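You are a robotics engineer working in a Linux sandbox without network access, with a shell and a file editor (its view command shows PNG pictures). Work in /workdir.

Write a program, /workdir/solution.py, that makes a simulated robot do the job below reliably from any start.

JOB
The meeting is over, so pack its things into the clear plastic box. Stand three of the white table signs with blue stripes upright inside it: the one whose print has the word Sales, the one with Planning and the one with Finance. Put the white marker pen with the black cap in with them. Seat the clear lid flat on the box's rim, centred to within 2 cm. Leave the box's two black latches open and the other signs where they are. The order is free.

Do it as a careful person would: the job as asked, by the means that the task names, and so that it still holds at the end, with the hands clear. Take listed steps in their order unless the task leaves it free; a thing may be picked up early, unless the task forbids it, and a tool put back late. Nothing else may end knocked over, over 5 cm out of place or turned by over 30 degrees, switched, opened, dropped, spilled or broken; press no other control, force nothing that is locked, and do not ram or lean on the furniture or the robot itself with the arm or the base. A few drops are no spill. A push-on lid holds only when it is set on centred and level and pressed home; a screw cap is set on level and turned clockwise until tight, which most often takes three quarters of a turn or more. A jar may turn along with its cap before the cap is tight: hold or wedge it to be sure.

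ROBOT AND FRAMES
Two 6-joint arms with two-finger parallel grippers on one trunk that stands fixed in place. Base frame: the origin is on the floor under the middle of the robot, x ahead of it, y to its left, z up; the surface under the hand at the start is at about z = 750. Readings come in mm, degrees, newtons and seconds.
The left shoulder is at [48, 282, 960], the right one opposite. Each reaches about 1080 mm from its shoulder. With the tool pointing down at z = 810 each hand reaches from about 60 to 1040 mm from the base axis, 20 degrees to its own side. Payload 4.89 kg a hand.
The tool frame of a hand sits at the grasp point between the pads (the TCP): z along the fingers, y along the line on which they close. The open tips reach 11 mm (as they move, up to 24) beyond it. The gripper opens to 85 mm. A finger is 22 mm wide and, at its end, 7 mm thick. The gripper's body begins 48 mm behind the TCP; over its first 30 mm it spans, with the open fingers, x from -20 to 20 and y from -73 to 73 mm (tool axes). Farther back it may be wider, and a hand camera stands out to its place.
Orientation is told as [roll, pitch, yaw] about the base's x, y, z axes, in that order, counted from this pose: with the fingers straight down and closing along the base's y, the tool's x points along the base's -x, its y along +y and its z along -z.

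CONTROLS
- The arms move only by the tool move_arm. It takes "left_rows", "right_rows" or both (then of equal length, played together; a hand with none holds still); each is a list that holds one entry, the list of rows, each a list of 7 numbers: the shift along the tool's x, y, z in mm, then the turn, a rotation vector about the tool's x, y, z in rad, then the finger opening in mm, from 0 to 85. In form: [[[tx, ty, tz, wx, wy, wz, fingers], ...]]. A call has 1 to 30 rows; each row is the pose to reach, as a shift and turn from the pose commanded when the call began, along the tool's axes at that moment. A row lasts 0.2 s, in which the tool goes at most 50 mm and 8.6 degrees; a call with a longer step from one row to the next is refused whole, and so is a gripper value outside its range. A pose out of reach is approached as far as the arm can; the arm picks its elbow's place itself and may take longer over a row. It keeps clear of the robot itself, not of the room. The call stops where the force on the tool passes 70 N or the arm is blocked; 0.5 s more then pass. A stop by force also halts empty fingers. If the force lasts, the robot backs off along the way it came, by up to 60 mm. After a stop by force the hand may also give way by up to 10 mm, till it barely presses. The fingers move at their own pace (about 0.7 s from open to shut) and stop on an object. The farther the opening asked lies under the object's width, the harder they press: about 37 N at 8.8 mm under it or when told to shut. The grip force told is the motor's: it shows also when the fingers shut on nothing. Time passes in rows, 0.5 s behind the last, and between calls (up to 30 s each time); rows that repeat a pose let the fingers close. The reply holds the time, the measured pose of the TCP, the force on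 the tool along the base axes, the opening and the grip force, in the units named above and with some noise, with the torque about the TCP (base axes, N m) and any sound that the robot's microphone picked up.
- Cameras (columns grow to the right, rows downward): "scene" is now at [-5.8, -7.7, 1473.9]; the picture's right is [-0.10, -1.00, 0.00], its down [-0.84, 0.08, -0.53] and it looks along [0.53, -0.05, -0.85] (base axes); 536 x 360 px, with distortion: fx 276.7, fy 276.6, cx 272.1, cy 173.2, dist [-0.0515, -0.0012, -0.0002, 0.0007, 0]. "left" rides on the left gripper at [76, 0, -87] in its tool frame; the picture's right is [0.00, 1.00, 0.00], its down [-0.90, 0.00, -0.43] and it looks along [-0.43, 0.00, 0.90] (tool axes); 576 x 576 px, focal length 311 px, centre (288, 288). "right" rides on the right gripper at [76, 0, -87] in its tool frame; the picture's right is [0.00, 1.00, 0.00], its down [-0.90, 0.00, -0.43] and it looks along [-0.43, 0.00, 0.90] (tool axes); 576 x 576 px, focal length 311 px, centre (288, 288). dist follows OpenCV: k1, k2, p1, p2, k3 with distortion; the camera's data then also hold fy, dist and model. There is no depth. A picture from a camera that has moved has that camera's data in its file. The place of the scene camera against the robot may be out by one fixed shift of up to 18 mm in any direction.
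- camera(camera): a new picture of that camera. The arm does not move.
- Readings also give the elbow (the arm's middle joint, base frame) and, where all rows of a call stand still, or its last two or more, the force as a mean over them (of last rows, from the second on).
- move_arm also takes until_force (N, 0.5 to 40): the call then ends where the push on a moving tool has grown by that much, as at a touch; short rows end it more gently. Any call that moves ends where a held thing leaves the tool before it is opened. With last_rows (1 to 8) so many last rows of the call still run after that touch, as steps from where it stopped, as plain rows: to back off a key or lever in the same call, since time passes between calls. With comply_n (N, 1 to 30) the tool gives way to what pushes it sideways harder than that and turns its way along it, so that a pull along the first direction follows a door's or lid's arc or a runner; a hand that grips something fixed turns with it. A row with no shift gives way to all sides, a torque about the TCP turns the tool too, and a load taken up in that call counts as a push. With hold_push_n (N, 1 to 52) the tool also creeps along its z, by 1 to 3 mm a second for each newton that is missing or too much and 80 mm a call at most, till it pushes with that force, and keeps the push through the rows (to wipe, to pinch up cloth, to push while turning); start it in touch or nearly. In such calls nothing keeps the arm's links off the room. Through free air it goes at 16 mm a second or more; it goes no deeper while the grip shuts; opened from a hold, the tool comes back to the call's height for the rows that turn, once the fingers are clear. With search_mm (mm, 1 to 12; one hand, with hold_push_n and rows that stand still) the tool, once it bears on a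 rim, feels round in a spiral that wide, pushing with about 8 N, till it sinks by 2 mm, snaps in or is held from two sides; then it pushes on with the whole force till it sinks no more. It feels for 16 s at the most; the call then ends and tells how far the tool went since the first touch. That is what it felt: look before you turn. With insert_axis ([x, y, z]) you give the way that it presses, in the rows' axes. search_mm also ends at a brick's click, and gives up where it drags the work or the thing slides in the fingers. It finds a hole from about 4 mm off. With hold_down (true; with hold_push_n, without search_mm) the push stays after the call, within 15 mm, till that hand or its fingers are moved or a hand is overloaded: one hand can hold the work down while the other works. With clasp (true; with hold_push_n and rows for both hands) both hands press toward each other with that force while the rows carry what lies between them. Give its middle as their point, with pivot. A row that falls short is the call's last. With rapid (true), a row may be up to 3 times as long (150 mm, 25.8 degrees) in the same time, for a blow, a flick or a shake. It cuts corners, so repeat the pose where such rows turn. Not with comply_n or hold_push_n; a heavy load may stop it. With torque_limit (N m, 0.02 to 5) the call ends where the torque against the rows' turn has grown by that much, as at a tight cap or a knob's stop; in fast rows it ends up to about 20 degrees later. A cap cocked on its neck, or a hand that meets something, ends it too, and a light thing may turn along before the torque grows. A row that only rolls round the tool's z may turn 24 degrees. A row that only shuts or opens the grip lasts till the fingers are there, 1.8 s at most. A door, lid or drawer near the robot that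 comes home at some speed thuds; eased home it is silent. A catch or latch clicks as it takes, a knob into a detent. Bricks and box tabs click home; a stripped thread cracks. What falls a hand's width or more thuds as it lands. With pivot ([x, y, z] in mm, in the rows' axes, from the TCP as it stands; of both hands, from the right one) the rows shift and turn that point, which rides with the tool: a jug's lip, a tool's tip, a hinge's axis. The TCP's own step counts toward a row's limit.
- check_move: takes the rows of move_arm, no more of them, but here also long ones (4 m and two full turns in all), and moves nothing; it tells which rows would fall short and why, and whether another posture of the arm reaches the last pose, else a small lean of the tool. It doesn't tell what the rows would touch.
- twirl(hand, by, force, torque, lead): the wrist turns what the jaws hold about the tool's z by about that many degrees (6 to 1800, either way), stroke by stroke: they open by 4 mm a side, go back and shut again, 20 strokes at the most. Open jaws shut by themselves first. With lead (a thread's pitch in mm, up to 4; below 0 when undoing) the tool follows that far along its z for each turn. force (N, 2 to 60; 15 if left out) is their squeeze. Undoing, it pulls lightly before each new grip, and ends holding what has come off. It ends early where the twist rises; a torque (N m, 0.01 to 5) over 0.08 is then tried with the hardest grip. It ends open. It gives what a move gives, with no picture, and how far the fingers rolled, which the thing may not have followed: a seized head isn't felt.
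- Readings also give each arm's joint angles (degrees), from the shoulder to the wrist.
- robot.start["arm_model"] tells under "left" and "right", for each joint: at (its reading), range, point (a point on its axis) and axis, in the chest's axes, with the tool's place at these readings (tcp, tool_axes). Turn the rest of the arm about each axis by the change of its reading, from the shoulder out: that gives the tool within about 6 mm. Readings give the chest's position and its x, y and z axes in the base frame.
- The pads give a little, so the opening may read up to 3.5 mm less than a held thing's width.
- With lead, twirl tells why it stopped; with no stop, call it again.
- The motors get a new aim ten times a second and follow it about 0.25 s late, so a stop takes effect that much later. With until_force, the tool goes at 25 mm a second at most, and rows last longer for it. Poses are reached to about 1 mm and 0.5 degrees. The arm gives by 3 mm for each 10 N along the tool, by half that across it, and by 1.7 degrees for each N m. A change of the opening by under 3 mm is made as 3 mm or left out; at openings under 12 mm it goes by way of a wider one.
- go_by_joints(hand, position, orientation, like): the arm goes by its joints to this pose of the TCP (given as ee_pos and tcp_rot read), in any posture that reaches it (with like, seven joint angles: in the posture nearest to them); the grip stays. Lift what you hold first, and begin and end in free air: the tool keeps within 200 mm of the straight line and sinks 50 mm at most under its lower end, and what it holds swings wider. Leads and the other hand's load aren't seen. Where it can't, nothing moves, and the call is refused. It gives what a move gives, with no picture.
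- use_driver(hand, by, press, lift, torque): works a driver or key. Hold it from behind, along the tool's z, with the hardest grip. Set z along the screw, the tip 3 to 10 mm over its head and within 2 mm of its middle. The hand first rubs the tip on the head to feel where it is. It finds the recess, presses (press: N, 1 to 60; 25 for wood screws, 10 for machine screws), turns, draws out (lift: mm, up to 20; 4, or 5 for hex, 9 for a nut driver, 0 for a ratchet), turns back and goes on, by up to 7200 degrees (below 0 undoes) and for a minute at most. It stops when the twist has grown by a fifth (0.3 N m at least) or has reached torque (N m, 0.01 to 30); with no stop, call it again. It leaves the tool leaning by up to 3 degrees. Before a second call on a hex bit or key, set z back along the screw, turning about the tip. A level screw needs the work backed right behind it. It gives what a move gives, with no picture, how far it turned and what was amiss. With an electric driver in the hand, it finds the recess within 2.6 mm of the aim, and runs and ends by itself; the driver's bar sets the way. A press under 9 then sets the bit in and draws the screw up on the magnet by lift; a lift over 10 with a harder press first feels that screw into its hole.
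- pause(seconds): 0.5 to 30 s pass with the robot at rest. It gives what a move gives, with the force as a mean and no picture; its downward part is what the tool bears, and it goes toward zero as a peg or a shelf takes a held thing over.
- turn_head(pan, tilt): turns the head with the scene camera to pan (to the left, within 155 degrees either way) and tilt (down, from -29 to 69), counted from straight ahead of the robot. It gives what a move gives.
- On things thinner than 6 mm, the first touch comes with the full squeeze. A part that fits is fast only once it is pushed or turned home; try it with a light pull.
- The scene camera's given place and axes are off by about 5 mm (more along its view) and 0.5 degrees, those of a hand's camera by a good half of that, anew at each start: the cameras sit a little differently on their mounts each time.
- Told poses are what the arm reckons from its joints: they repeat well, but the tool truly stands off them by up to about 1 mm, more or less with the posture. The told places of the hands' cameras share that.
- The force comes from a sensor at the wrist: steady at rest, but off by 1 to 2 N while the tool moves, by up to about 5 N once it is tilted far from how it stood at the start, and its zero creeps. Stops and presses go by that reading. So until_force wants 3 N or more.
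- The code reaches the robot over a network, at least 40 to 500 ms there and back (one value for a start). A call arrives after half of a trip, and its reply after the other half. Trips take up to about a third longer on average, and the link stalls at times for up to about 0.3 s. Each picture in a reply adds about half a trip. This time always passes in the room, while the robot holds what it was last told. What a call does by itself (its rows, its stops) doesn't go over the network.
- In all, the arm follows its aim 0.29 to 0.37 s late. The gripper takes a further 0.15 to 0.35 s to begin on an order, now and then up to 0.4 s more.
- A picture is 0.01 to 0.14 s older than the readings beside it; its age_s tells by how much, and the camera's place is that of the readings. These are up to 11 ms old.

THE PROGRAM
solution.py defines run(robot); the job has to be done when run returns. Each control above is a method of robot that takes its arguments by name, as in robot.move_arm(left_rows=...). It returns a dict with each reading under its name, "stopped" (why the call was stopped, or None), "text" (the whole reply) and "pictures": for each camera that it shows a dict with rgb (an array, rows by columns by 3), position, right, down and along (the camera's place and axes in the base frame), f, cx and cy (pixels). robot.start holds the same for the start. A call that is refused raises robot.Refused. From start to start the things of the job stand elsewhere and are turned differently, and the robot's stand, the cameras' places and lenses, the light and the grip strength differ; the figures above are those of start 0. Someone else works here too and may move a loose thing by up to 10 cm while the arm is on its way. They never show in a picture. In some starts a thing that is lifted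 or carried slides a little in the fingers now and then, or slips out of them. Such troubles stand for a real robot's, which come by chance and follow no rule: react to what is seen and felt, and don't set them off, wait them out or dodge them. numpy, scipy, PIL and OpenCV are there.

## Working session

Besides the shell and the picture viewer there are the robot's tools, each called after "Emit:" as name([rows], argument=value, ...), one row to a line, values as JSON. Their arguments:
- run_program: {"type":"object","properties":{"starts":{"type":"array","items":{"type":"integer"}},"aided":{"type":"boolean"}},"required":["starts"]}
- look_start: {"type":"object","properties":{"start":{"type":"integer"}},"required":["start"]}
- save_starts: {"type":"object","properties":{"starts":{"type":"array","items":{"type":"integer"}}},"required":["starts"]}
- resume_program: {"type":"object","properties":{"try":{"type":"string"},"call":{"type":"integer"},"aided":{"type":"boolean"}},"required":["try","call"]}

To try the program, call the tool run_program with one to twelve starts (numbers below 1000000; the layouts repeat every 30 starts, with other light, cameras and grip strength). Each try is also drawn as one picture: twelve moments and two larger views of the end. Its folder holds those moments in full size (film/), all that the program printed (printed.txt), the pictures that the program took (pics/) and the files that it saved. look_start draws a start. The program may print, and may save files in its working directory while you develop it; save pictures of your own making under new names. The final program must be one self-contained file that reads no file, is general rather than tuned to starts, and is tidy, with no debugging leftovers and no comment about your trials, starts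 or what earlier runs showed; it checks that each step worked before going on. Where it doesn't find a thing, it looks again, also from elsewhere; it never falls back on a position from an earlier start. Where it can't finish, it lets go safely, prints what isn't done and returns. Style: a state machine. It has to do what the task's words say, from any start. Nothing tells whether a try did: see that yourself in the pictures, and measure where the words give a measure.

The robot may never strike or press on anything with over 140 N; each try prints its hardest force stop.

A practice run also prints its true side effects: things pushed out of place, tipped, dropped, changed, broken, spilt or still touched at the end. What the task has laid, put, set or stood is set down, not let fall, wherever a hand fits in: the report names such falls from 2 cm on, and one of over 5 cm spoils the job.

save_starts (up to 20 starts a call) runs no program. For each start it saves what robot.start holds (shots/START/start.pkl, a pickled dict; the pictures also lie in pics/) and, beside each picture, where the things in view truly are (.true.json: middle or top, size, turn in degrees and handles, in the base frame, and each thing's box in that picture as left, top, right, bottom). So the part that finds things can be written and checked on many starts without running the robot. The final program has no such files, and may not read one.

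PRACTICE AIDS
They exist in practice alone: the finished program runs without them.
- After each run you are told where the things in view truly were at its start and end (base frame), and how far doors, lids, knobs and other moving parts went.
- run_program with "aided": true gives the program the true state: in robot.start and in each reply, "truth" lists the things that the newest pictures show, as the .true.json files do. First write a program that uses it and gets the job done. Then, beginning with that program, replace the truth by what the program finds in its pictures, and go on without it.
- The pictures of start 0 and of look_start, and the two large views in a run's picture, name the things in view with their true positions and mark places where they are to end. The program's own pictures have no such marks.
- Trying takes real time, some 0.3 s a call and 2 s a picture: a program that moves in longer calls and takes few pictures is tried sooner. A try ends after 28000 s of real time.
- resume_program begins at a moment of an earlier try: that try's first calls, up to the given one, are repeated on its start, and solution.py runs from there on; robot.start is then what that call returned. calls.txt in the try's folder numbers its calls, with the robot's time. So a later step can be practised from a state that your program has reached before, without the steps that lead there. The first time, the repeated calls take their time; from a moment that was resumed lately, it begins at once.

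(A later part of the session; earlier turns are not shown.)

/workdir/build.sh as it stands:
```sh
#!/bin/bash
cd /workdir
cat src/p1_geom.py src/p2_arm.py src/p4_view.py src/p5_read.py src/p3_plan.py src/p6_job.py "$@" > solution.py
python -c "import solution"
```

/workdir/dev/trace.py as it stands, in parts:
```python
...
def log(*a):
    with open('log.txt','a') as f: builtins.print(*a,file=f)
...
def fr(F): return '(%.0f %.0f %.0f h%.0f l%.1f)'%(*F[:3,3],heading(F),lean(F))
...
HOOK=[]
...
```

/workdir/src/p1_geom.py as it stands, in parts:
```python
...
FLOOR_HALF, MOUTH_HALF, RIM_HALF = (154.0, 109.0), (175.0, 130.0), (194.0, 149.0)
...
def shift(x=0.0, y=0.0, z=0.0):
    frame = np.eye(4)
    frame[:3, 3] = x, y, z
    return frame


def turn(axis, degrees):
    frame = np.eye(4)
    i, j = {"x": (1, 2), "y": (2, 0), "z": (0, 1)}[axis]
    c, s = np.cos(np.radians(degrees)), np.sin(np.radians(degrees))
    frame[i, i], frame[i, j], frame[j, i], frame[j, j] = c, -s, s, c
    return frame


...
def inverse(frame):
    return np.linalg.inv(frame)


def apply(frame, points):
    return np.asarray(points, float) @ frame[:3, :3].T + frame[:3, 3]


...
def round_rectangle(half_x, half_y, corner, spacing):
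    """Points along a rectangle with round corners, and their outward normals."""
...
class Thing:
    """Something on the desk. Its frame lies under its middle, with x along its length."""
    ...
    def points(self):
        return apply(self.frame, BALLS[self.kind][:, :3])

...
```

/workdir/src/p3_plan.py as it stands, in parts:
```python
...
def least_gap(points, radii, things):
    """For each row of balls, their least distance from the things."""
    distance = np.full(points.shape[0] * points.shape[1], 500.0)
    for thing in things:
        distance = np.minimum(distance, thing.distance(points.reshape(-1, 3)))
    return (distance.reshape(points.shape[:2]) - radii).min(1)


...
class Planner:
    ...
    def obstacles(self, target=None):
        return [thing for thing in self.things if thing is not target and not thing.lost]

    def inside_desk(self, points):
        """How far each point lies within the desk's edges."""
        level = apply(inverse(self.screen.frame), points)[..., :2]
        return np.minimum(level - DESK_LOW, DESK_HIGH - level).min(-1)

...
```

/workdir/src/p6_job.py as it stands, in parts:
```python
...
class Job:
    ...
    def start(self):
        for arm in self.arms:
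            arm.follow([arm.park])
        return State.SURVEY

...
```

Emit:
run_program(starts=[43,53,54,55,56,57,58,59,60,61,62,63], aided=true)

```text
start 43: the program ran to its end; ended at 766 s after 335 calls; force stops 0; side effects: none; picture: runs/038_start43/film.png
truly, at the start (base frame, mm): table sign middle [761.0, -330.0, 804.0], turned -67.0 degrees; storage box top [569.0, 122.0, 754.0], turned -89.0 degrees; table sign middle [464.0, -573.0, 804.0], turned -162.0 degrees; table sign middle [326.0, 187.0, 804.0], turned -107.0 degrees; marker pen middle [508.0, 430.0, 759.0], turned -90.0 degrees; clear box lid middle [429.0, -303.0, 758.0], turned 8.0 degrees; rim of the clear storage box top [569.0, 122.0, 881.0], turned -89.0 degrees; left latch of the clear box middle [567.0, 330.0, 860.0], turned to 158.0 degrees (shut 0.0, open 158.0); right latch of the clear box middle [571.0, -87.0, 860.0], turned to 158.0 degrees (shut 0.0, open 158.0); clear storage box middle [569.0, 122.0, 822.0], turned -89.0 degrees; black marker pen cap middle [561.0, 430.0, 760.0], turned -90.0 degrees
truly, at the end (base frame, mm): table sign middle [499.0, 153.0, 808.0], turned -90.0 degrees; table sign middle [628.0, 157.0, 808.0], turned -90.0 degrees; table sign middle [562.0, 157.0, 808.0], turned -90.0 degrees; marker pen middle [553.0, 14.0, 764.0], turned -90.0 degrees; clear box lid middle [563.0, 123.0, 889.0], turned 90.0 degrees; rim of the clear storage box top [562.0, 122.0, 881.0], turned -90.0 degrees; left latch of the clear box middle [562.0, 330.0, 860.0], turned to 158.0 degrees (shut 0.0, open 158.0); table sign middle [650.0, 600.0, 804.0], turned -76.0 degrees; earbud case lid middle [796.0, -561.0, 937.0], turned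 to -0.0 degrees (shut 0.0, open 100.0)
truly, parts that move: left latch of the clear box turns from 0 (shut) to 158 (open) degrees: 158 at the start, 158 to 158 on the way, 158 at the end; right latch of the clear box turns from 0 (shut) to 158 (open) degrees: 158 at the start, 156.9 to 158 on the way, 157 at the end; earbud case lid turns from 0 (shut) to 100 (open) degrees: -0 at the start, -0 to -0 on the way, -0 at the end; canister flap turns from 0 (shut) to 130 (open) degrees: -0 at the start, -0 to -0 on the way, -0 at the end; right cable flap turns from 0 (shut) to 100 (open) degrees: -0 at the start, -0 to -0 on the way, -0 at the end; right pedestal top drawer slides from 0 (shut) to 360 (open) mm: 0 at the start, 0 to 0 on the way, 0 at the end; drawer key turns from 0 (shut) to 90 (open) degrees: 90 at the start, 90 to 90 on the way, 90 at the end; right pedestal middle drawer slides from 0 (shut) to 360 (open) mm: 0 at the start, 0 to 0 on the way, 0 at the end
Setback in CARRY: the Sales slipped out of the fingers
Setback in TAKE: the Planning slipped out of the fingers
All is packed and the lid is seated.

start 53: the program ran to its end; ended at 465 s after 215 calls; force stops 0; side effects: none; picture: runs/038_start53/film.png
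truly, at the start (base frame, mm): table sign middle [775.0, -291.0, 804.0], turned 87.0 degrees; storage box top [694.0, 263.0, 754.0], turned 86.0 degrees; table sign middle [554.0, -504.0, 804.0], turned -154.0 degrees; table sign middle [371.0, 99.0, 804.0], turned -79.0 degrees; marker pen middle [558.0, 530.0, 759.0], turned -90.0 degrees; clear box lid middle [508.0, -210.0, 758.0], turned 8.0 degrees; rim of the clear storage box top [694.0, 263.0, 881.0], turned 86.0 degrees; clear storage box middle [694.0, 263.0, 822.0], turned 86.0 degrees; left latch of the clear box middle [681.0, 55.0, 860.0], turned to 158.0 degrees (shut 0.0, open 158.0); right latch of the clear box middle [707.0, 471.0, 860.0], turned to 158.0 degrees (shut 0.0, open 158.0)
truly, at the end (base frame, mm): table sign middle [690.0, 296.0, 808.0], turned 86.0 degrees; storage box top [686.0, 262.0, 754.0], turned 86.0 degrees; table sign middle [622.0, 284.0, 808.0], turned -94.0 degrees; table sign middle [752.0, 291.0, 808.0], turned -94.0 degrees; marker pen middle [689.0, 147.0, 764.0], turned -93.0 degrees; clear box lid middle [687.0, 260.0, 889.0], turned 86.0 degrees; rim of the clear storage box top [686.0, 262.0, 881.0], turned 86.0 degrees; right latch of the clear box middle [698.0, 470.0, 860.0], turned to 158.0 degrees (shut 0.0, open 158.0)
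truly, parts that move: left latch of the clear box turns from 0 (shut) to 158 (open) degrees: 158 at the start, 158 to 158 on the way, 158 at the end; right latch of the clear box turns from 0 (shut) to 158 (open) degrees: 158 at the start, 158 to 158 on the way, 158 at the end; earbud case lid turns from 0 (shut) to 100 (open) degrees: -0 at the start, -0 to -0 on the way, -0 at the end; canister flap turns from 0 (shut) to 130 (open) degrees: -0 at the start, -0 to -0 on the way, -0 at the end; right cable flap turns from 0 (shut) to 100 (open) degrees: -0 at the start, -0 to -0 on the way, -0 at the end; right pedestal top drawer slides from 0 (shut) to 360 (open) mm: 0 at the start, 0 to 0 on the way, 0 at the end; drawer key turns from 0 (shut) to 90 (open) degrees: 90 at the start, 90 to 90 on the way, 90 at the end
All is packed and the lid is seated.

start 54: the program ran to its end; ended at 457 s after 217 calls; force stops 0; side effects: none; picture: runs/038_start54/film.png
truly, at the start (base frame, mm): table sign middle [831.0, -166.0, 804.0], turned 91.0 degrees; storage box top [619.0, 221.0, 754.0], turned -89.0 degrees; table sign middle [386.0, -506.0, 804.0], turned 144.0 degrees; table sign middle [366.0, 103.0, 804.0], turned -126.0 degrees; marker pen middle [558.0, 530.0, 759.0], turned -90.0 degrees; clear box lid middle [535.0, -192.0, 758.0], turned 8.0 degrees; rim of the clear storage box top [619.0, 221.0, 881.0], turned -89.0 degrees; clear storage box middle [619.0, 221.0, 822.0], turned -89.0 degrees; right latch of the clear box middle [621.0, 13.0, 860.0], turned to 158.0 degrees (shut 0.0, open 158.0); left latch of the clear box middle [617.0, 430.0, 860.0], turned to 158.0 degrees (shut 0.0, open 158.0)
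truly, at the end (base frame, mm): table sign middle [553.0, 257.0, 808.0], turned 90.0 degrees; storage box top [615.0, 221.0, 754.0], turned -90.0 degrees; table sign middle [677.0, 251.0, 808.0], turned 90.0 degrees; table sign middle [616.0, 256.0, 808.0], turned -90.0 degrees; marker pen middle [605.0, 105.0, 764.0], turned 90.0 degrees; clear box lid middle [616.0, 223.0, 889.0], turned -90.0 degrees; rim of the clear storage box top [615.0, 221.0, 881.0], turned -90.0 degrees; left latch of the clear box middle [615.0, 429.0, 860.0], turned to 158.0 degrees (shut 0.0, open 158.0)
truly, parts that move: right latch of the clear box turns from 0 (shut) to 158 (open) degrees: 158 at the start, 158 to 158 on the way, 158 at the end; left latch of the clear box turns from 0 (shut) to 158 (open) degrees: 158 at the start, 158 to 158 on the way, 158 at the end; earbud case lid turns from 0 (shut) to 100 (open) degrees: -0 at the start, -0 to -0 on the way, -0 at the end; canister flap turns from 0 (shut) to 130 (open) degrees: -0 at the start, -0 to -0 on the way, -0 at the end; right cable flap turns from 0 (shut) to 100 (open) degrees: -0 at the start, -0 to -0 on the way, -0 at the end; drawer key turns from 0 (shut) to 90 (open) degrees: 90 at the start, 90 to 90 on the way, 90 at the end; right pedestal top drawer slides from 0 (shut) to 360 (open) mm: 0 at the start, 0 to 0 on the way, 0 at the end
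All is packed and the lid is seated.

start 55: the program ran to its end; ended at 553 s after 284 calls; force stops 0; side effects: none; picture: runs/038_start55/film.png
truly, at the start (base frame, mm): table sign middle [783.0, -327.0, 804.0], turned 115.0 degrees; storage box top [569.0, 121.0, 754.0], turned -89.0 degrees; table sign middle [432.0, -697.0, 804.0], turned 38.0 degrees; table sign middle [316.0, 254.0, 804.0], turned 43.0 degrees; marker pen middle [508.0, 430.0, 759.0], turned -90.0 degrees; clear box lid middle [430.0, -412.0, 758.0], turned 8.0 degrees; rim of the clear storage box top [569.0, 121.0, 881.0], turned -89.0 degrees; right latch of the clear box middle [571.0, -87.0, 860.0], turned to 158.0 degrees (shut 0.0, open 158.0); clear storage box middle [569.0, 121.0, 822.0], turned -89.0 degrees; left latch of the clear box middle [567.0, 329.0, 860.0], turned to 158.0 degrees (shut 0.0, open 158.0)
truly, at the end (base frame, mm): table sign middle [562.0, 158.0, 808.0], turned 90.0 degrees; storage box top [560.0, 123.0, 754.0], turned -90.0 degrees; table sign middle [625.0, 158.0, 808.0], turned 90.0 degrees; table sign middle [498.0, 157.0, 808.0], turned 91.0 degrees; marker pen middle [552.0, 4.0, 764.0], turned 90.0 degrees; clear box lid middle [562.0, 123.0, 889.0], turned -89.0 degrees; rim of the clear storage box top [560.0, 123.0, 881.0], turned -90.0 degrees; left latch of the clear box middle [559.0, 331.0, 860.0], turned to 158.0 degrees (shut 0.0, open 158.0); table sign middle [650.0, 600.0, 804.0], turned -76.0 degrees; earbud case lid middle [795.0, -562.0, 937.0], turned to -0.0 degrees (shut 0.0, open 100.0)
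truly, parts that move: right latch of the clear box turns from 0 (shut) to 158 (open) degrees: 158 at the start, 158 to 158 on the way, 158 at the end; left latch of the clear box turns from 0 (shut) to 158 (open) degrees: 158 at the start, 158 to 158 on the way, 158 at the end; earbud case lid turns from 0 (shut) to 100 (open) degrees: -0 at the start, -0 to -0 on the way, -0 at the end; canister flap turns from 0 (shut) to 130 (open) degrees: -0 at the start, -0 to -0 on the way, -0 at the end; right cable flap turns from 0 (shut) to 100 (open) degrees: -0 at the start, -0 to -0 on the way, -0 at the end; right pedestal top drawer slides from 0 (shut) to 360 (open) mm: 0 at the start, 0 to 0 on the way, 0 at the end
Setback in CARRY: the lid slipped out of the fingers
Setback in CARRY: the lid slipped out of the fingers
All is packed and the lid is seated.

start 56: the program ran to its end; ended at 460 s after 214 calls; force stops 0; side effects: none; picture: runs/038_start56/film.png
truly, at the start (base frame, mm): table sign middle [717.0, -138.0, 804.0], turned 99.0 degrees; storage box top [533.0, 225.0, 754.0], turned -102.0 degrees; table sign middle [427.0, -573.0, 804.0], turned 157.0 degrees; table sign middle [262.0, 272.0, 804.0], turned -115.0 degrees; marker pen middle [458.0, 530.0, 759.0], turned -90.0 degrees; clear box lid middle [436.0, -294.0, 758.0], turned 8.0 degrees; rim of the clear storage box top [533.0, 225.0, 881.0], turned -102.0 degrees; right latch of the clear box middle [490.0, 21.0, 860.0], turned to 158.0 degrees (shut 0.0, open 158.0); left latch of the clear box middle [576.0, 429.0, 860.0], turned to 158.0 degrees (shut 0.0, open 158.0); clear storage box middle [533.0, 225.0, 822.0], turned -102.0 degrees; power bank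 middle [796.0, -391.0, 917.0], turned -133.0 degrees; earbud case lid middle [746.0, -461.0, 937.0], turned to -0.0 degrees (shut 0.0, open 100.0)
truly, at the end (base frame, mm): table sign middle [521.0, 193.0, 808.0], turned 78.0 degrees; storage box top [527.0, 226.0, 754.0], turned -102.0 degrees; table sign middle [582.0, 180.0, 808.0], turned -102.0 degrees; table sign middle [457.0, 205.0, 808.0], turned -102.0 degrees; marker pen middle [541.0, 340.0, 764.0], turned -102.0 degrees; clear box lid middle [528.0, 227.0, 889.0], turned 78.0 degrees; rim of the clear storage box top [527.0, 226.0, 881.0], turned -102.0 degrees; left latch of the clear box middle [570.0, 430.0, 860.0], turned to 158.0 degrees (shut 0.0, open 158.0); earbud case lid middle [746.0, -461.0, 937.0], turned to -0.0 degrees (shut 0.0, open 100.0); earbud case middle [746.0, -461.0, 916.0], turned -70.0 degrees; table sign middle [600.0, 700.0, 804.0], turned -76.0 degrees
truly, parts that move: right latch of the clear box turns from 0 (shut) to 158 (open) degrees: 158 at the start, 158 to 158 on the way, 158 at the end; left latch of the clear box turns from 0 (shut) to 158 (open) degrees: 158 at the start, 158 to 158 on the way, 158 at the end; earbud case lid turns from 0 (shut) to 100 (open) degrees: -0 at the start, -0 to -0 on the way, -0 at the end; canister flap turns from 0 (shut) to 130 (open) degrees: -0 at the start, -0 to -0 on the way, -0 at the end; right cable flap turns from 0 (shut) to 100 (open) degrees: -0 at the start, -0 to -0 on the way, -0 at the end; right pedestal top drawer slides from 0 (shut) to 360 (open) mm: 0 at the start, 0 to 0 on the way, 0 at the end
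All is packed and the lid is seated.

start 57: the program ran to its end; ended at 431 s after 213 calls; force stops 0; side effects: none; picture: runs/038_start57/film.png
truly, at the start (base frame, mm): table sign middle [724.0, -183.0, 804.0], turned 92.0 degrees; storage box top [648.0, 250.0, 754.0], turned 78.0 degrees; table sign middle [288.0, -524.0, 804.0], turned -98.0 degrees; table sign middle [324.0, 290.0, 804.0], turned 72.0 degrees; marker pen middle [508.0, 530.0, 759.0], turned -90.0 degrees; clear box lid middle [457.0, -225.0, 758.0], turned 8.0 degrees; rim of the clear storage box top [648.0, 250.0, 881.0], turned 78.0 degrees; left latch of the clear box middle [603.0, 47.0, 860.0], turned to 158.0 degrees (shut 0.0, open 158.0); clear storage box middle [648.0, 250.0, 822.0], turned 78.0 degrees; right latch of the clear box middle [693.0, 453.0, 860.0], turned to 158.0 degrees (shut 0.0, open 158.0)
truly, at the end (base frame, mm): table sign middle [635.0, 220.0, 808.0], turned 77.0 degrees; storage box top [640.0, 254.0, 754.0], turned 78.0 degrees; table sign middle [568.0, 234.0, 808.0], turned -102.0 degrees; table sign middle [694.0, 204.0, 808.0], turned 77.0 degrees; marker pen middle [655.0, 366.0, 764.0], turned -103.0 degrees; clear box lid middle [641.0, 253.0, 889.0], turned 78.0 degrees; rim of the clear storage box top [640.0, 254.0, 881.0], turned 78.0 degrees; right latch of the clear box middle [685.0, 457.0, 860.0], turned to 158.0 degrees (shut 0.0, open 158.0)
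truly, parts that move: left latch of the clear box turns from 0 (shut) to 158 (open) degrees: 158 at the start, 158 to 158 on the way, 158 at the end; right latch of the clear box turns from 0 (shut) to 158 (open) degrees: 158 at the start, 158 to 158 on the way, 158 at the end; earbud case lid turns from 0 (shut) to 100 (open) degrees: -0 at the start, -0 to -0 on the way, -0 at the end; canister flap turns from 0 (shut) to 130 (open) degrees: -0 at the start, -0 to -0 on the way, -0 at the end; right cable flap turns from 0 (shut) to 100 (open) degrees: -0 at the start, -0 to -0 on the way, -0 at the end; drawer key turns from 0 (shut) to 90 (open) degrees: 90 at the start, 90 to 90 on the way, 90 at the end; right pedestal top drawer slides from 0 (shut) to 360 (open) mm: 0 at the start, 0 to 0 on the way, 0 at the end
All is packed and the lid is seated.

start 58: the program ran to its end; ended at 425 s after 211 calls; force stops 0; side effects: none; picture: runs/038_start58/film.png
truly, at the start (base frame, mm): table sign middle [761.0, -330.0, 804.0], turned -67.0 degrees; storage box top [561.0, 164.0, 754.0], turned -91.0 degrees; table sign middle [501.0, -680.0, 804.0], turned 149.0 degrees; table sign middle [306.0, 223.0, 804.0], turned 92.0 degrees; marker pen middle [508.0, 430.0, 759.0], turned -90.0 degrees; clear box lid middle [462.0, -322.0, 758.0], turned 8.0 degrees; rim of the clear storage box top [561.0, 164.0, 881.0], turned -91.0 degrees; right latch of the clear box middle [559.0, -44.0, 860.0], turned to 158.0 degrees (shut 0.0, open 158.0); left latch of the clear box middle [563.0, 372.0, 860.0], turned to 158.0 degrees (shut 0.0, open 158.0); clear storage box middle [561.0, 164.0, 822.0], turned -91.0 degrees
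truly, at the end (base frame, mm): table sign middle [556.0, 131.0, 808.0], turned -90.0 degrees; storage box top [554.0, 165.0, 754.0], turned -91.0 degrees; table sign middle [619.0, 129.0, 808.0], turned -91.0 degrees; table sign middle [487.0, 132.0, 808.0], turned 89.0 degrees; marker pen middle [566.0, 275.0, 764.0], turned 89.0 degrees; clear box lid middle [554.0, 165.0, 889.0], turned 89.0 degrees; rim of the clear storage box top [554.0, 165.0, 881.0], turned -91.0 degrees; left latch of the clear box middle [556.0, 373.0, 860.0], turned to 158.0 degrees (shut 0.0, open 158.0); table sign middle [650.0, 600.0, 804.0], turned -76.0 degrees; earbud case lid middle [795.0, -562.0, 937.0], turned to -0.0 degrees (shut 0.0, open 100.0)
truly, parts that move: right latch of the clear box turns from 0 (shut) to 158 (open) degrees: 158 at the start, 158 to 158 on the way, 158 at the end; left latch of the clear box turns from 0 (shut) to 158 (open) degrees: 158 at the start, 158 to 158 on the way, 158 at the end; earbud case lid turns from 0 (shut) to 100 (open) degrees: -0 at the start, -0 to -0 on the way, -0 at the end; canister flap turns from 0 (shut) to 130 (open) degrees: -0 at the start, -0 to -0 on the way, -0 at the end; right cable flap turns from 0 (shut) to 100 (open) degrees: -0 at the start, -0 to -0 on the way, -0 at the end; drawer key turns from 0 (shut) to 90 (open) degrees: 90 at the start, 90 to 90 on the way, 90 at the end; right pedestal top drawer slides from 0 (shut) to 360 (open) mm: 0 at the start, 0 to 0 on the way, 0 at the end
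All is packed and the lid is seated.

start 59: the program ran to its end; ended at 419 s after 213 calls; force stops 0; side effects: none; picture: runs/038_start59/film.png
truly, at the start (base frame, mm): table sign middle [811.0, -280.0, 804.0], turned -67.0 degrees; storage box top [619.0, 171.0, 754.0], turned -89.0 degrees; table sign middle [507.0, -608.0, 804.0], turned -54.0 degrees; table sign middle [359.0, 183.0, 804.0], turned 60.0 degrees; marker pen middle [558.0, 480.0, 759.0], turned -90.0 degrees; clear box lid middle [498.0, -316.0, 758.0], turned 8.0 degrees; rim of the clear storage box top [619.0, 171.0, 881.0], turned -89.0 degrees; right latch of the clear box middle [621.0, -37.0, 860.0], turned to 158.0 degrees (shut 0.0, open 158.0); left latch of the clear box middle [617.0, 379.0, 860.0], turned to 158.0 degrees (shut 0.0, open 158.0); clear storage box middle [619.0, 171.0, 822.0], turned -89.0 degrees
truly, at the end (base frame, mm): table sign middle [614.0, 192.0, 808.0], turned -90.0 degrees; storage box top [613.0, 172.0, 754.0], turned -90.0 degrees; table sign middle [675.0, 210.0, 808.0], turned -90.0 degrees; table sign middle [547.0, 206.0, 808.0], turned 90.0 degrees; marker pen middle [603.0, 79.0, 764.0], turned -90.0 degrees; clear box lid middle [613.0, 173.0, 889.0], turned 90.0 degrees; rim of the clear storage box top [613.0, 172.0, 881.0], turned -90.0 degrees; left latch of the clear box middle [612.0, 380.0, 860.0], turned to 158.0 degrees (shut 0.0, open 158.0)
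truly, parts that move: right latch of the clear box turns from 0 (shut) to 158 (open) degrees: 158 at the start, 158 to 158 on the way, 158 at the end; left latch of the clear box turns from 0 (shut) to 158 (open) degrees: 158 at the start, 158 to 158 on the way, 158 at the end; earbud case lid turns from 0 (shut) to 100 (open) degrees: -0 at the start, -0 to -0 on the way, -0 at the end; canister flap turns from 0 (shut) to 130 (open) degrees: -0 at the start, -0 to -0 on the way, -0 at the end; right cable flap turns from 0 (shut) to 100 (open) degrees: -0 at the start, -0 to -0 on the way, -0 at the end; drawer key turns from 0 (shut) to 90 (open) degrees: 90 at the start, 90 to 90 on the way, 90 at the end; right pedestal top drawer slides from 0 (shut) to 360 (open) mm: 0 at the start, 0 to 0 on the way, 0 at the end
All is packed and the lid is seated.

start 60: the program ran to its end; ended at 630 s after 269 calls; force stops 0; side effects: none; picture: runs/038_start60/film.png
truly, at the start (base frame, mm): table sign middle [823.0, -175.0, 804.0], turned 85.0 degrees; storage box top [665.0, 264.0, 754.0], turned -93.0 degrees; table sign middle [562.0, -517.0, 804.0], turned 40.0 degrees; table sign middle [386.0, 32.0, 804.0], turned 167.0 degrees; marker pen middle [558.0, 530.0, 759.0], turned -90.0 degrees; clear box lid middle [530.0, -210.0, 758.0], turned 8.0 degrees; rim of the clear storage box top [665.0, 264.0, 881.0], turned -93.0 degrees; clear storage box middle [665.0, 264.0, 822.0], turned -93.0 degrees; right latch of the clear box middle [653.0, 56.0, 860.0], turned to 158.0 degrees (shut 0.0, open 158.0); left latch of the clear box middle [677.0, 472.0, 860.0], turned to 158.0 degrees (shut 0.0, open 158.0)
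truly, at the end (base frame, mm): table sign middle [663.0, 299.0, 808.0], turned 86.0 degrees; storage box top [660.0, 264.0, 754.0], turned -93.0 degrees; table sign middle [600.0, 305.0, 808.0], turned 87.0 degrees; table sign middle [728.0, 295.0, 808.0], turned -93.0 degrees; marker pen middle [645.0, 175.0, 764.0], turned -93.0 degrees; clear box lid middle [661.0, 266.0, 889.0], turned 87.0 degrees; rim of the clear storage box top [660.0, 264.0, 881.0], turned -93.0 degrees; left latch of the clear box middle [672.0, 472.0, 860.0], turned to 158.0 degrees (shut 0.0, open 158.0)
truly, parts that move: right latch of the clear box turns from 0 (shut) to 158 (open) degrees: 158 at the start, 158 to 158 on the way, 158 at the end; left latch of the clear box turns from 0 (shut) to 158 (open) degrees: 158 at the start, 158 to 158 on the way, 158 at the end; earbud case lid turns from 0 (shut) to 100 (open) degrees: -0 at the start, -0 to -0 on the way, -0 at the end; canister flap turns from 0 (shut) to 130 (open) degrees: -0 at the start, -0 to -0 on the way, -0 at the end; right cable flap turns from 0 (shut) to 100 (open) degrees: -0 at the start, -0 to -0 on the way, -0 at the end; drawer key turns from 0 (shut) to 90 (open) degrees: 90 at the start, 90 to 90 on the way, 90 at the end; right pedestal top drawer slides from 0 (shut) to 360 (open) mm: 0 at the start, 0 to 0 on the way, 0 at the end
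Setback in CARRY: the Planning slipped out of the fingers
Setback in TAKE: the Planning slipped out of the fingers
All is packed and the lid is seated.

start 61: the program ran to its end; ended at 429 s after 213 calls; force stops 0; side effects: none; picture: runs/038_start61/film.png
truly, at the start (base frame, mm): table sign middle [799.0, -302.0, 804.0], turned -78.0 degrees; storage box top [607.0, 217.0, 754.0], turned 78.0 degrees; table sign middle [446.0, -672.0, 804.0], turned 142.0 degrees; table sign middle [303.0, 143.0, 804.0], turned 118.0 degrees; marker pen middle [508.0, 480.0, 759.0], turned -90.0 degrees; clear box lid middle [522.0, -382.0, 758.0], turned 8.0 degrees; rim of the clear storage box top [607.0, 217.0, 881.0], turned 78.0 degrees; clear storage box middle [607.0, 217.0, 822.0], turned 78.0 degrees; left latch of the clear box middle [565.0, 13.0, 860.0], turned to 158.0 degrees (shut 0.0, open 158.0); right latch of the clear box middle [649.0, 421.0, 860.0], turned to 158.0 degrees (shut 0.0, open 158.0); black marker pen cap middle [561.0, 480.0, 760.0], turned -90.0 degrees
truly, at the end (base frame, mm): table sign middle [589.0, 188.0, 808.0], turned 79.0 degrees; storage box top [596.0, 222.0, 754.0], turned 78.0 degrees; table sign middle [526.0, 197.0, 808.0], turned 79.0 degrees; table sign middle [653.0, 175.0, 808.0], turned 79.0 degrees; marker pen middle [608.0, 328.0, 764.0], turned 78.0 degrees; clear box lid middle [597.0, 221.0, 889.0], turned 78.0 degrees; rim of the clear storage box top [596.0, 222.0, 881.0], turned 78.0 degrees; right latch of the clear box middle [637.0, 426.0, 860.0], turned to 158.0 degrees (shut 0.0, open 158.0); earbud case lid middle [796.0, -511.0, 937.0], turned to -0.0 degrees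 (shut 0.0, open 100.0); table sign middle [650.0, 650.0, 804.0], turned -76.0 degrees
truly, parts that move: left latch of the clear box turns from 0 (shut) to 158 (open) degrees: 158 at the start, 158 to 158 on the way, 158 at the end; right latch of the clear box turns from 0 (shut) to 158 (open) degrees: 158 at the start, 158 to 158 on the way, 158 at the end; earbud case lid turns from 0 (shut) to 100 (open) degrees: -0 at the start, -0 to -0 on the way, -0 at the end; canister flap turns from 0 (shut) to 130 (open) degrees: -0 at the start, -0 to -0 on the way, -0 at the end; right cable flap turns from 0 (shut) to 100 (open) degrees: -0 at the start, -0 to -0 on the way, -0 at the end; drawer key turns from 0 (shut) to 90 (open) degrees: 90 at the start, 90 to 90 on the way, 90 at the end; right pedestal top drawer slides from 0 (shut) to 360 (open) mm: 0 at the start, 0 to 0 on the way, 0 at the end
All is packed and the lid is seated.

start 62: the program ran to its end; ended at 513 s after 253 calls; force stops 0; side effects: none; picture: runs/038_start62/film.png
truly, at the start (base frame, mm): table sign middle [793.0, -499.0, 804.0], turned -102.0 degrees; storage box top [609.0, 238.0, 754.0], turned -89.0 degrees; table sign middle [537.0, -593.0, 804.0], turned 141.0 degrees; table sign middle [356.0, 124.0, 804.0], turned -99.0 degrees; marker pen middle [558.0, 480.0, 759.0], turned -90.0 degrees; clear box lid middle [514.0, -241.0, 758.0], turned 8.0 degrees; rim of the clear storage box top [609.0, 238.0, 881.0], turned -89.0 degrees; clear storage box middle [609.0, 238.0, 822.0], turned -89.0 degrees; right latch of the clear box middle [614.0, 30.0, 860.0], turned to 158.0 degrees (shut 0.0, open 158.0); left latch of the clear box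 middle [604.0, 446.0, 860.0], turned to 158.0 degrees (shut 0.0, open 158.0)
truly, at the end (base frame, mm): table sign middle [604.0, 276.0, 808.0], turned -89.0 degrees; storage box top [601.0, 239.0, 754.0], turned -89.0 degrees; table sign middle [540.0, 275.0, 808.0], turned 91.0 degrees; table sign middle [665.0, 276.0, 808.0], turned -89.0 degrees; marker pen middle [593.0, 148.0, 764.0], turned -89.0 degrees; clear box lid middle [602.0, 240.0, 889.0], turned 91.0 degrees; rim of the clear storage box top [601.0, 239.0, 881.0], turned -89.0 degrees; left latch of the clear box middle [598.0, 447.0, 860.0], turned to 158.0 degrees (shut 0.0, open 158.0)
truly, parts that move: right latch of the clear box turns from 0 (shut) to 158 (open) degrees: 158 at the start, 158 to 158 on the way, 158 at the end; left latch of the clear box turns from 0 (shut) to 158 (open) degrees: 158 at the start, 158 to 158 on the way, 158 at the end; earbud case lid turns from 0 (shut) to 100 (open) degrees: -0 at the start, -0 to -0 on the way, -0 at the end; canister flap turns from 0 (shut) to 130 (open) degrees: -0 at the start, -0 to -0 on the way, -0 at the end; drawer key turns from 0 (shut) to 90 (open) degrees: 90 at the start, 90 to 90 on the way, 90 at the end; right cable flap turns from 0 (shut) to 100 (open) degrees: -0 at the start, -0 to -0 on the way, -0 at the end; right pedestal top drawer slides from 0 (shut) to 360 (open) mm: 0 at the start, 0 to 0 on the way, 0 at the end
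Setback in TAKE: the Planning slipped out of the fingers
All is packed and the lid is seated.

start 63: the program ran to its end; ended at 471 s after 215 calls; force stops 0; side effects: none; picture: runs/038_start63/film.png
truly, at the start (base frame, mm): table sign middle [734.0, -251.0, 804.0], turned -78.0 degrees; storage box top [594.0, 249.0, 754.0], turned -87.0 degrees; table sign middle [441.0, -571.0, 804.0], turned -26.0 degrees; table sign middle [307.0, 420.0, 804.0], turned -94.0 degrees; marker pen middle [458.0, 530.0, 759.0], turned -90.0 degrees; clear box lid middle [413.0, -182.0, 758.0], turned 8.0 degrees; rim of the clear storage box top [594.0, 249.0, 881.0], turned -87.0 degrees; left latch of the clear box middle [583.0, 457.0, 860.0], turned to 158.0 degrees (shut 0.0, open 158.0); clear storage box middle [594.0, 249.0, 822.0], turned -87.0 degrees; right latch of the clear box middle [605.0, 41.0, 860.0], turned to 158.0 degrees (shut 0.0, open 158.0); power bank middle [796.0, -391.0, 917.0], turned -133.0 degrees; earbud case lid middle [745.0, -462.0, 937.0], turned to -0.0 degrees (shut 0.0, open 100.0)
truly, at the end (base frame, mm): table sign middle [583.0, 284.0, 808.0], turned 93.0 degrees; storage box top [585.0, 250.0, 754.0], turned -87.0 degrees; table sign middle [646.0, 283.0, 808.0], turned -87.0 degrees; table sign middle [518.0, 286.0, 808.0], turned -87.0 degrees; marker pen middle [580.0, 157.0, 764.0], turned -87.0 degrees; clear box lid middle [587.0, 250.0, 889.0], turned 93.0 degrees; rim of the clear storage box top [585.0, 250.0, 881.0], turned -87.0 degrees; left latch of the clear box middle [574.0, 457.0, 860.0], turned to 158.0 degrees (shut 0.0, open 158.0); earbud case lid middle [745.0, -462.0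, 937.0], turned to -0.0 degrees (shut 0.0, open 100.0); earbud case middle [745.0, -462.0, 916.0], turned -70.0 degrees; table sign middle [600.0, 700.0, 804.0], turned -76.0 degrees
truly, parts that move: left latch of the clear box turns from 0 (shut) to 158 (open) degrees: 158 at the start, 158 to 158 on the way, 158 at the end; right latch of the clear box turns from 0 (shut) to 158 (open) degrees: 158 at the start, 158 to 158 on the way, 158 at the end; earbud case lid turns from 0 (shut) to 100 (open) degrees: -0 at the start, -0 to -0 on the way, -0 at the end; canister flap turns from 0 (shut) to 130 (open) degrees: -0 at the start, -0 to -0 on the way, -0 at the end; right cable flap turns from 0 (shut) to 100 (open) degrees: -0 at the start, -0 to -0 on the way, -0 at the end; right pedestal top drawer slides from 0 (shut) to 360 (open) mm: 0 at the start, 0 to 0 on the way, 0 at the end
All is packed and the lid is seated.
```

```bash
cd /workdir; grep -v "^    sight.* ok\|      #" runs/038_start60/log.txt | cut -c1-190 | sed -n 16,62p
```

```text
#81-84 t190 cpu1.0 INSPECT Sales (824 -174 750 h85 l0.0) doubt=0 lost=0 done=0 err [0.9, 0.8, -0.5] yaw-0.3 truetilt 0 
#84-84 t190 cpu1.5 PLAN Sales ('left', [821.0, -174.0, 852.0, -18.0, -0.0, 85.0], '', 'box', '(668 300 754 h87 l0.0)', 4) ->APPROACH
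#84-90 t209 cpu0.4 APPROACH  ->TAKE
#90-92 t216 cpu0.0 TAKE  ->CARRY
#92-96 t221 cpu0.4 CARRY  ->SET_DOWN
#96-101 t242 cpu0.0 SET_DOWN  
#101-104 t245 cpu0.6 INSPECT box (666 264 750 h87 l0.0) doubt=0 lost=0 done=0 err [1.5, 0.4, -2.0] yaw-0.2 truetilt 0 
#104-107 t250 cpu0.9 INSPECT Sales (669 298 754 h86 l0.0) doubt=0 lost=0 done=1 err [1.3, -0.1, -0.5] yaw-0.8 truetilt 0 
#107-110 t255 cpu1.0 INSPECT Finance (387 32 750 h167 l0.0) doubt=0 lost=0 done=0 err [1.1, 0.5, -0.5] yaw+0.3 truetilt 0 
#110-110 t255 cpu2.0 PLAN Finance ('left', [387.0, 32.0, 842.0, 0.0, -0.0, -193.0], '', 'box', '(732 296 754 h87 l0.0)', 4) ->APPROACH
#110-117 t280 cpu0.5 APPROACH  ->TAKE
#117-119 t286 cpu0.0 TAKE  ->CARRY
#119-123 t292 cpu0.4 CARRY  ->SET_DOWN
#123-128 t312 cpu0.0 SET_DOWN  
#128-131 t315 cpu0.6 INSPECT box (666 265 750 h87 l0.0) doubt=0 lost=0 done=0 err [1.2, 1.1, -2.0] yaw-0.2 truetilt 0 
#131-134 t320 cpu0.7 INSPECT Finance (734 295 754 h87 l0.0) doubt=0 lost=0 done=1 err [1.6, 0.8, -0.5] yaw-0.3 truetilt 0 
#134-139 t329 cpu0.8 INSPECT Planning (563 -517 750 h40 l0.0) doubt=0 lost=0 done=0 err [1.1, 0.5, -0.5] yaw-0.4 truetilt 0 
#139-139 t329 cpu2.1 PLAN Planning ('right', [563.0, -517.0, 842.0, 0.0, -15.0, 40.0], '', 'box', '(604 304 754 h87 l0.0)', 2) ->APPROACH
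#139-145 t346 cpu0.6 APPROACH  ->TAKE
#145-147 t352 cpu0.0 TAKE  ->CARRY
#147-149 t354 CARRY Planning -> setback
PRINT Setback in CARRY: the Planning slipped out of the fingers
#149-152 t359 cpu0.0 RECOVER  
#152-164 t380 cpu14.0 SEARCH Planning (565 -474 750 h42 l0.0) doubt=1 lost=0 done=0 err [-0.2, -0.1, -0.5] yaw+0.2 truetilt 0 
#164-167 t396 cpu1.0 INSPECT lid (530 -209 750 h8 l0.0) doubt=0 lost=0 done=0 err [0.2, 0.8, 0.0] yaw+0.2 truetilt 0 
#167-170 t401 cpu1.0 INSPECT Planning (565 -474 750 h42 l0.0) doubt=0 lost=0 done=0 err [-0.2, -0.1, -0.5] yaw+0.2 truetilt 0 
#170-170 t401 cpu2.1 PLAN Planning ('right', [565.0, -474.0, 842.0, 0.0, -15.0, 42.0], '', 'box', '(604 304 754 h87 l0.0)', 2) ->APPROACH
#170-176 t422 cpu0.5 APPROACH  ->TAKE
#176-178 t426 TAKE Planning -> setback
PRINT Setback in TAKE: the Planning slipped out of the fingers
#178-181 t431 cpu0.0 RECOVER  
#181-193 t452 cpu14.7 SEARCH Planning (564 -474 750 h43 l0.0) doubt=1 lost=0 done=0 err [0.2, 0.9, -0.5] yaw-0.0 truetilt 0 
#193-196 t470 cpu0.9 INSPECT lid (530 -209 750 h8 l0.0) doubt=0 lost=0 done=0 err [0.2, 0.8, 0.0] yaw+0.2 truetilt 0 
#196-199 t474 cpu1.0 INSPECT Planning (564 -475 750 h43 l0.0) doubt=0 lost=0 done=0 err [-0.1, 0.2, -0.5] yaw-0.5 truetilt 0 
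#199-199 t474 cpu2.1 PLAN Planning ('right', [564.0, -475.0, 842.0, 0.0, -15.0, 43.0], '', 'box', '(604 304 754 h87 l0.0)', 2) ->APPROACH
#199-205 t495 cpu0.5 APPROACH  ->TAKE
#205-207 t500 cpu0.0 TAKE  ->CARRY
#207-212 t511 cpu0.4 CARRY  ->SET_DOWN
#212-216 t528 cpu0.0 SET_DOWN  
#216-221 t538 cpu0.7 INSPECT box (666 265 750 h87 l0.0) doubt=0 lost=0 done=0 err [0.5, 0.8, -2.0] yaw-0.2 truetilt 0 
#221-224 t542 cpu0.7 INSPECT Sales (669 298 754 h87 l0.0) doubt=0 lost=0 done=1 err [0.7, -0.0, -0.5] yaw-0.4 truetilt 0 
#224-227 t546 cpu0.8 INSPECT Finance (733 295 754 h87 l0.0) doubt=0 lost=0 done=1 err [1.4, 0.5, -0.5] yaw-0.4 truetilt 0 
#227-230 t550 cpu0.9 INSPECT Planning (605 305 754 h87 l0.0) doubt=0 lost=0 done=1 err [0.4, 0.5, -0.5] yaw-0.3 truetilt 0 
#230-235 t560 cpu0.9 INSPECT lid (530 -210 750 h8 l0.0) doubt=0 lost=0 done=0 err [-0.3, 0.5, 0.0] yaw+0.2 truetilt 0 
#235-235 t560 cpu0.1 PLAN lid ('right', [509.0, -69.0, 777.0, -16.0, -0.0, 8.0], '', 'box', '(666 265 881 h87 l0.0)', 2) ->APPROACH
#235-242 t576 cpu0.3 APPROACH  ->TAKE
#242-244 t582 cpu0.0 TAKE  ->CARRY
```

```bash
cd /workdir; grep -h -H "sight.*moved" runs/02[7]_*/log.txt runs/03[578]_*/log.txt | awk '{for(i=1;i<=NF;i++) if($i=="moved" && $(i+1)>15) print}' | cut -c1-150; ls dev; cat dev/odd.py | head -40
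```

```text
runs/027_start18/log.txt:    sight #39  ok str 0.70 share 1.00 moved 78.9 leg 0.66 [0.58 0.58 0.61] (670 920 750 h114 l0.0)
runs/027_start18/log.txt:    sight #81 pen ok str 0.79 share 1.00 moved 15.7  (620 27 754 h1 l0.0)
runs/027_start25/log.txt:    sight #405 lid ok str 0.69 share 0.91 moved 33.4  (583 122 881 h-89 l0.2)
runs/035_start37/log.txt:    sight #39  ok str 0.72 share 1.00 moved 74.3 leg 0.67 [0.57 0.59 0.6 ] (671 921 750 h114 l0.0)
runs/037_start48/log.txt:    sight #39  ok str 0.60 share 1.00 moved 36.1 leg 0.69 [0.59 0.59 0.63] (701 599 750 h104 l0.0)
aided.py
collect.py
data.py
drop.py
e1.py
e2.py
e3.py
e4.py
e5.py
e6.py
e7.py
ed.py
fake.py
lib0.py
lidcollect.py
liddata.py
liddrop.py
list.py
mont.py
neardrop.py
odd.py
pics.py
replay.py
signdata.py
spy.py
summ.py
trace.py
truelid.py
vis0.py
"""print the unusual lines of a log"""
import sys,glob,re
for pat in sys.argv[1:]:
  for d in sorted(glob.glob('/workdir/runs/%s'%pat),key=lambda d:int(d.split('start')[1])):
    print('==',d.split('/')[-1])
    for l in open(d+'/log.txt').read().splitlines():
        show=False
        if 'sight' in l:
            m=re.search(r'str (\S+) share (\S+) moved (\S+)',l); show=' NO ' in l or float(m[3])>7
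        elif 'INSPECT' in l:
            m=re.search(r'err \[(\S+), (\S+), (\S+)\]',l)
            show='doubt=1' in l or (m and max(abs(float(x)) for x in m.groups())>3.5 and 'other' not in l) or re.search(r' l[1-9]',l) or (re.search(r' (75[3-9]|88\d) h',l) and 'done=0' in l)
        elif 'PLAN' in l: show='DESK' in l or 'None' in l
        elif 'START' in l: show=False
        elif 'SURVEY' in l: show=not l.startswith('#2-') or 'pen(' not in l or 'lid(' not in l or 'box(' not in l or l.count('?(')!=4; l=re.sub(r' 750 h| l0.0| lens.*',' ',l)
        elif 'move_arm' in l: show='changed by' not in l or 'heard' in l
        elif 'hooked' in l: v=eval(l.split('at')[1]); show=v[2]>8
        else: show=any(w in l for w in('PRINT','SEARCH','CHECK','Trace','Error','File','DROP','SHORT')) and 'All is' not in l
        if show: print(re.sub(r' cpu\S+','',l.strip())[:190])
```

```bash
cd /workdir; cat > dev/jolt.py <<'E'


# ======== practice only: put the belief out by up to 10 cm, as if the thing had been moved
def install(job):
    sp=job.link.robot; rng=np.random.default_rng(int(abs(sum(sp.start['left_ee_pos'])*10+sp.start['pictures']['left']['rgb'].sum()))%2**31)
    seen=set(); st=dict(late=None,box=0)
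    def offset(th,also=()):
        for _ in range(200):
            d=rng.uniform(35,100)*turn('z',rng.uniform(0,360))[:2,0]; c=shift(*th.place)
            T=shift(*d)@c@turn('z',rng.uniform(-12,12))@inverse(c)
            pts=apply(T,th.points() if th.kind!='box' else apply(th.frame,np.c_[round_rectangle(*RIM_HALF,35,20)[0],np.full(len(round_rectangle(*RIM_HALF,35,20)[0]),60)]))
            others=[o for o in job.planner.obstacles(th) if o not in also]
            if least_gap(pts[None]+[0,0,4],0,others)[0]>15 and job.planner.inside_desk(pts).min()>(-20 if th.kind=='lid' else 10): return T
    plan0,carry0,sight0=job.plan,job.carry,job.sight
    def plan():
        th=job.subject; st['late']=None
        if th not in seen and rng.random()<0.65:
            T=offset(th)
            if T is not None:
                st['late']=th if rng.random()<0.4 else None
                log('   JOLT',th.name,'late' if st['late'] else 'early',fr(th.frame),fr(T@th.frame)); th.frame=T@th.frame
        seen.add(th)
        return plan0()
    def sight(th,view):
        if st['late'] is th:
            st['late']=None; return Thing(th.kind,th.frame)
        return sight0(th,view)
    def carry():
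        if st['box']<2 and job.into_box and rng.random()<0.3:
            inside=[t for t in job.contents if t.placed]+[job.subject]
            T=offset(job.box,inside)
            if T is not None:
                st['box']+=1; log('   JOLT box',fr(job.box.frame),fr(T@job.box.frame))
                for t in [job.box]+inside[:-1]: t.frame=T@t.frame
        return carry0()
    job.plan,job.carry,job.sight=plan,carry,sight
HOOK.append(install)
E
sed -i "s/'DROP','SHORT'/'DROP','SHORT','JOLT'/" dev/odd.py; ./build.sh dev/trace.py dev/jolt.py && echo ok
```

```text
ok
```

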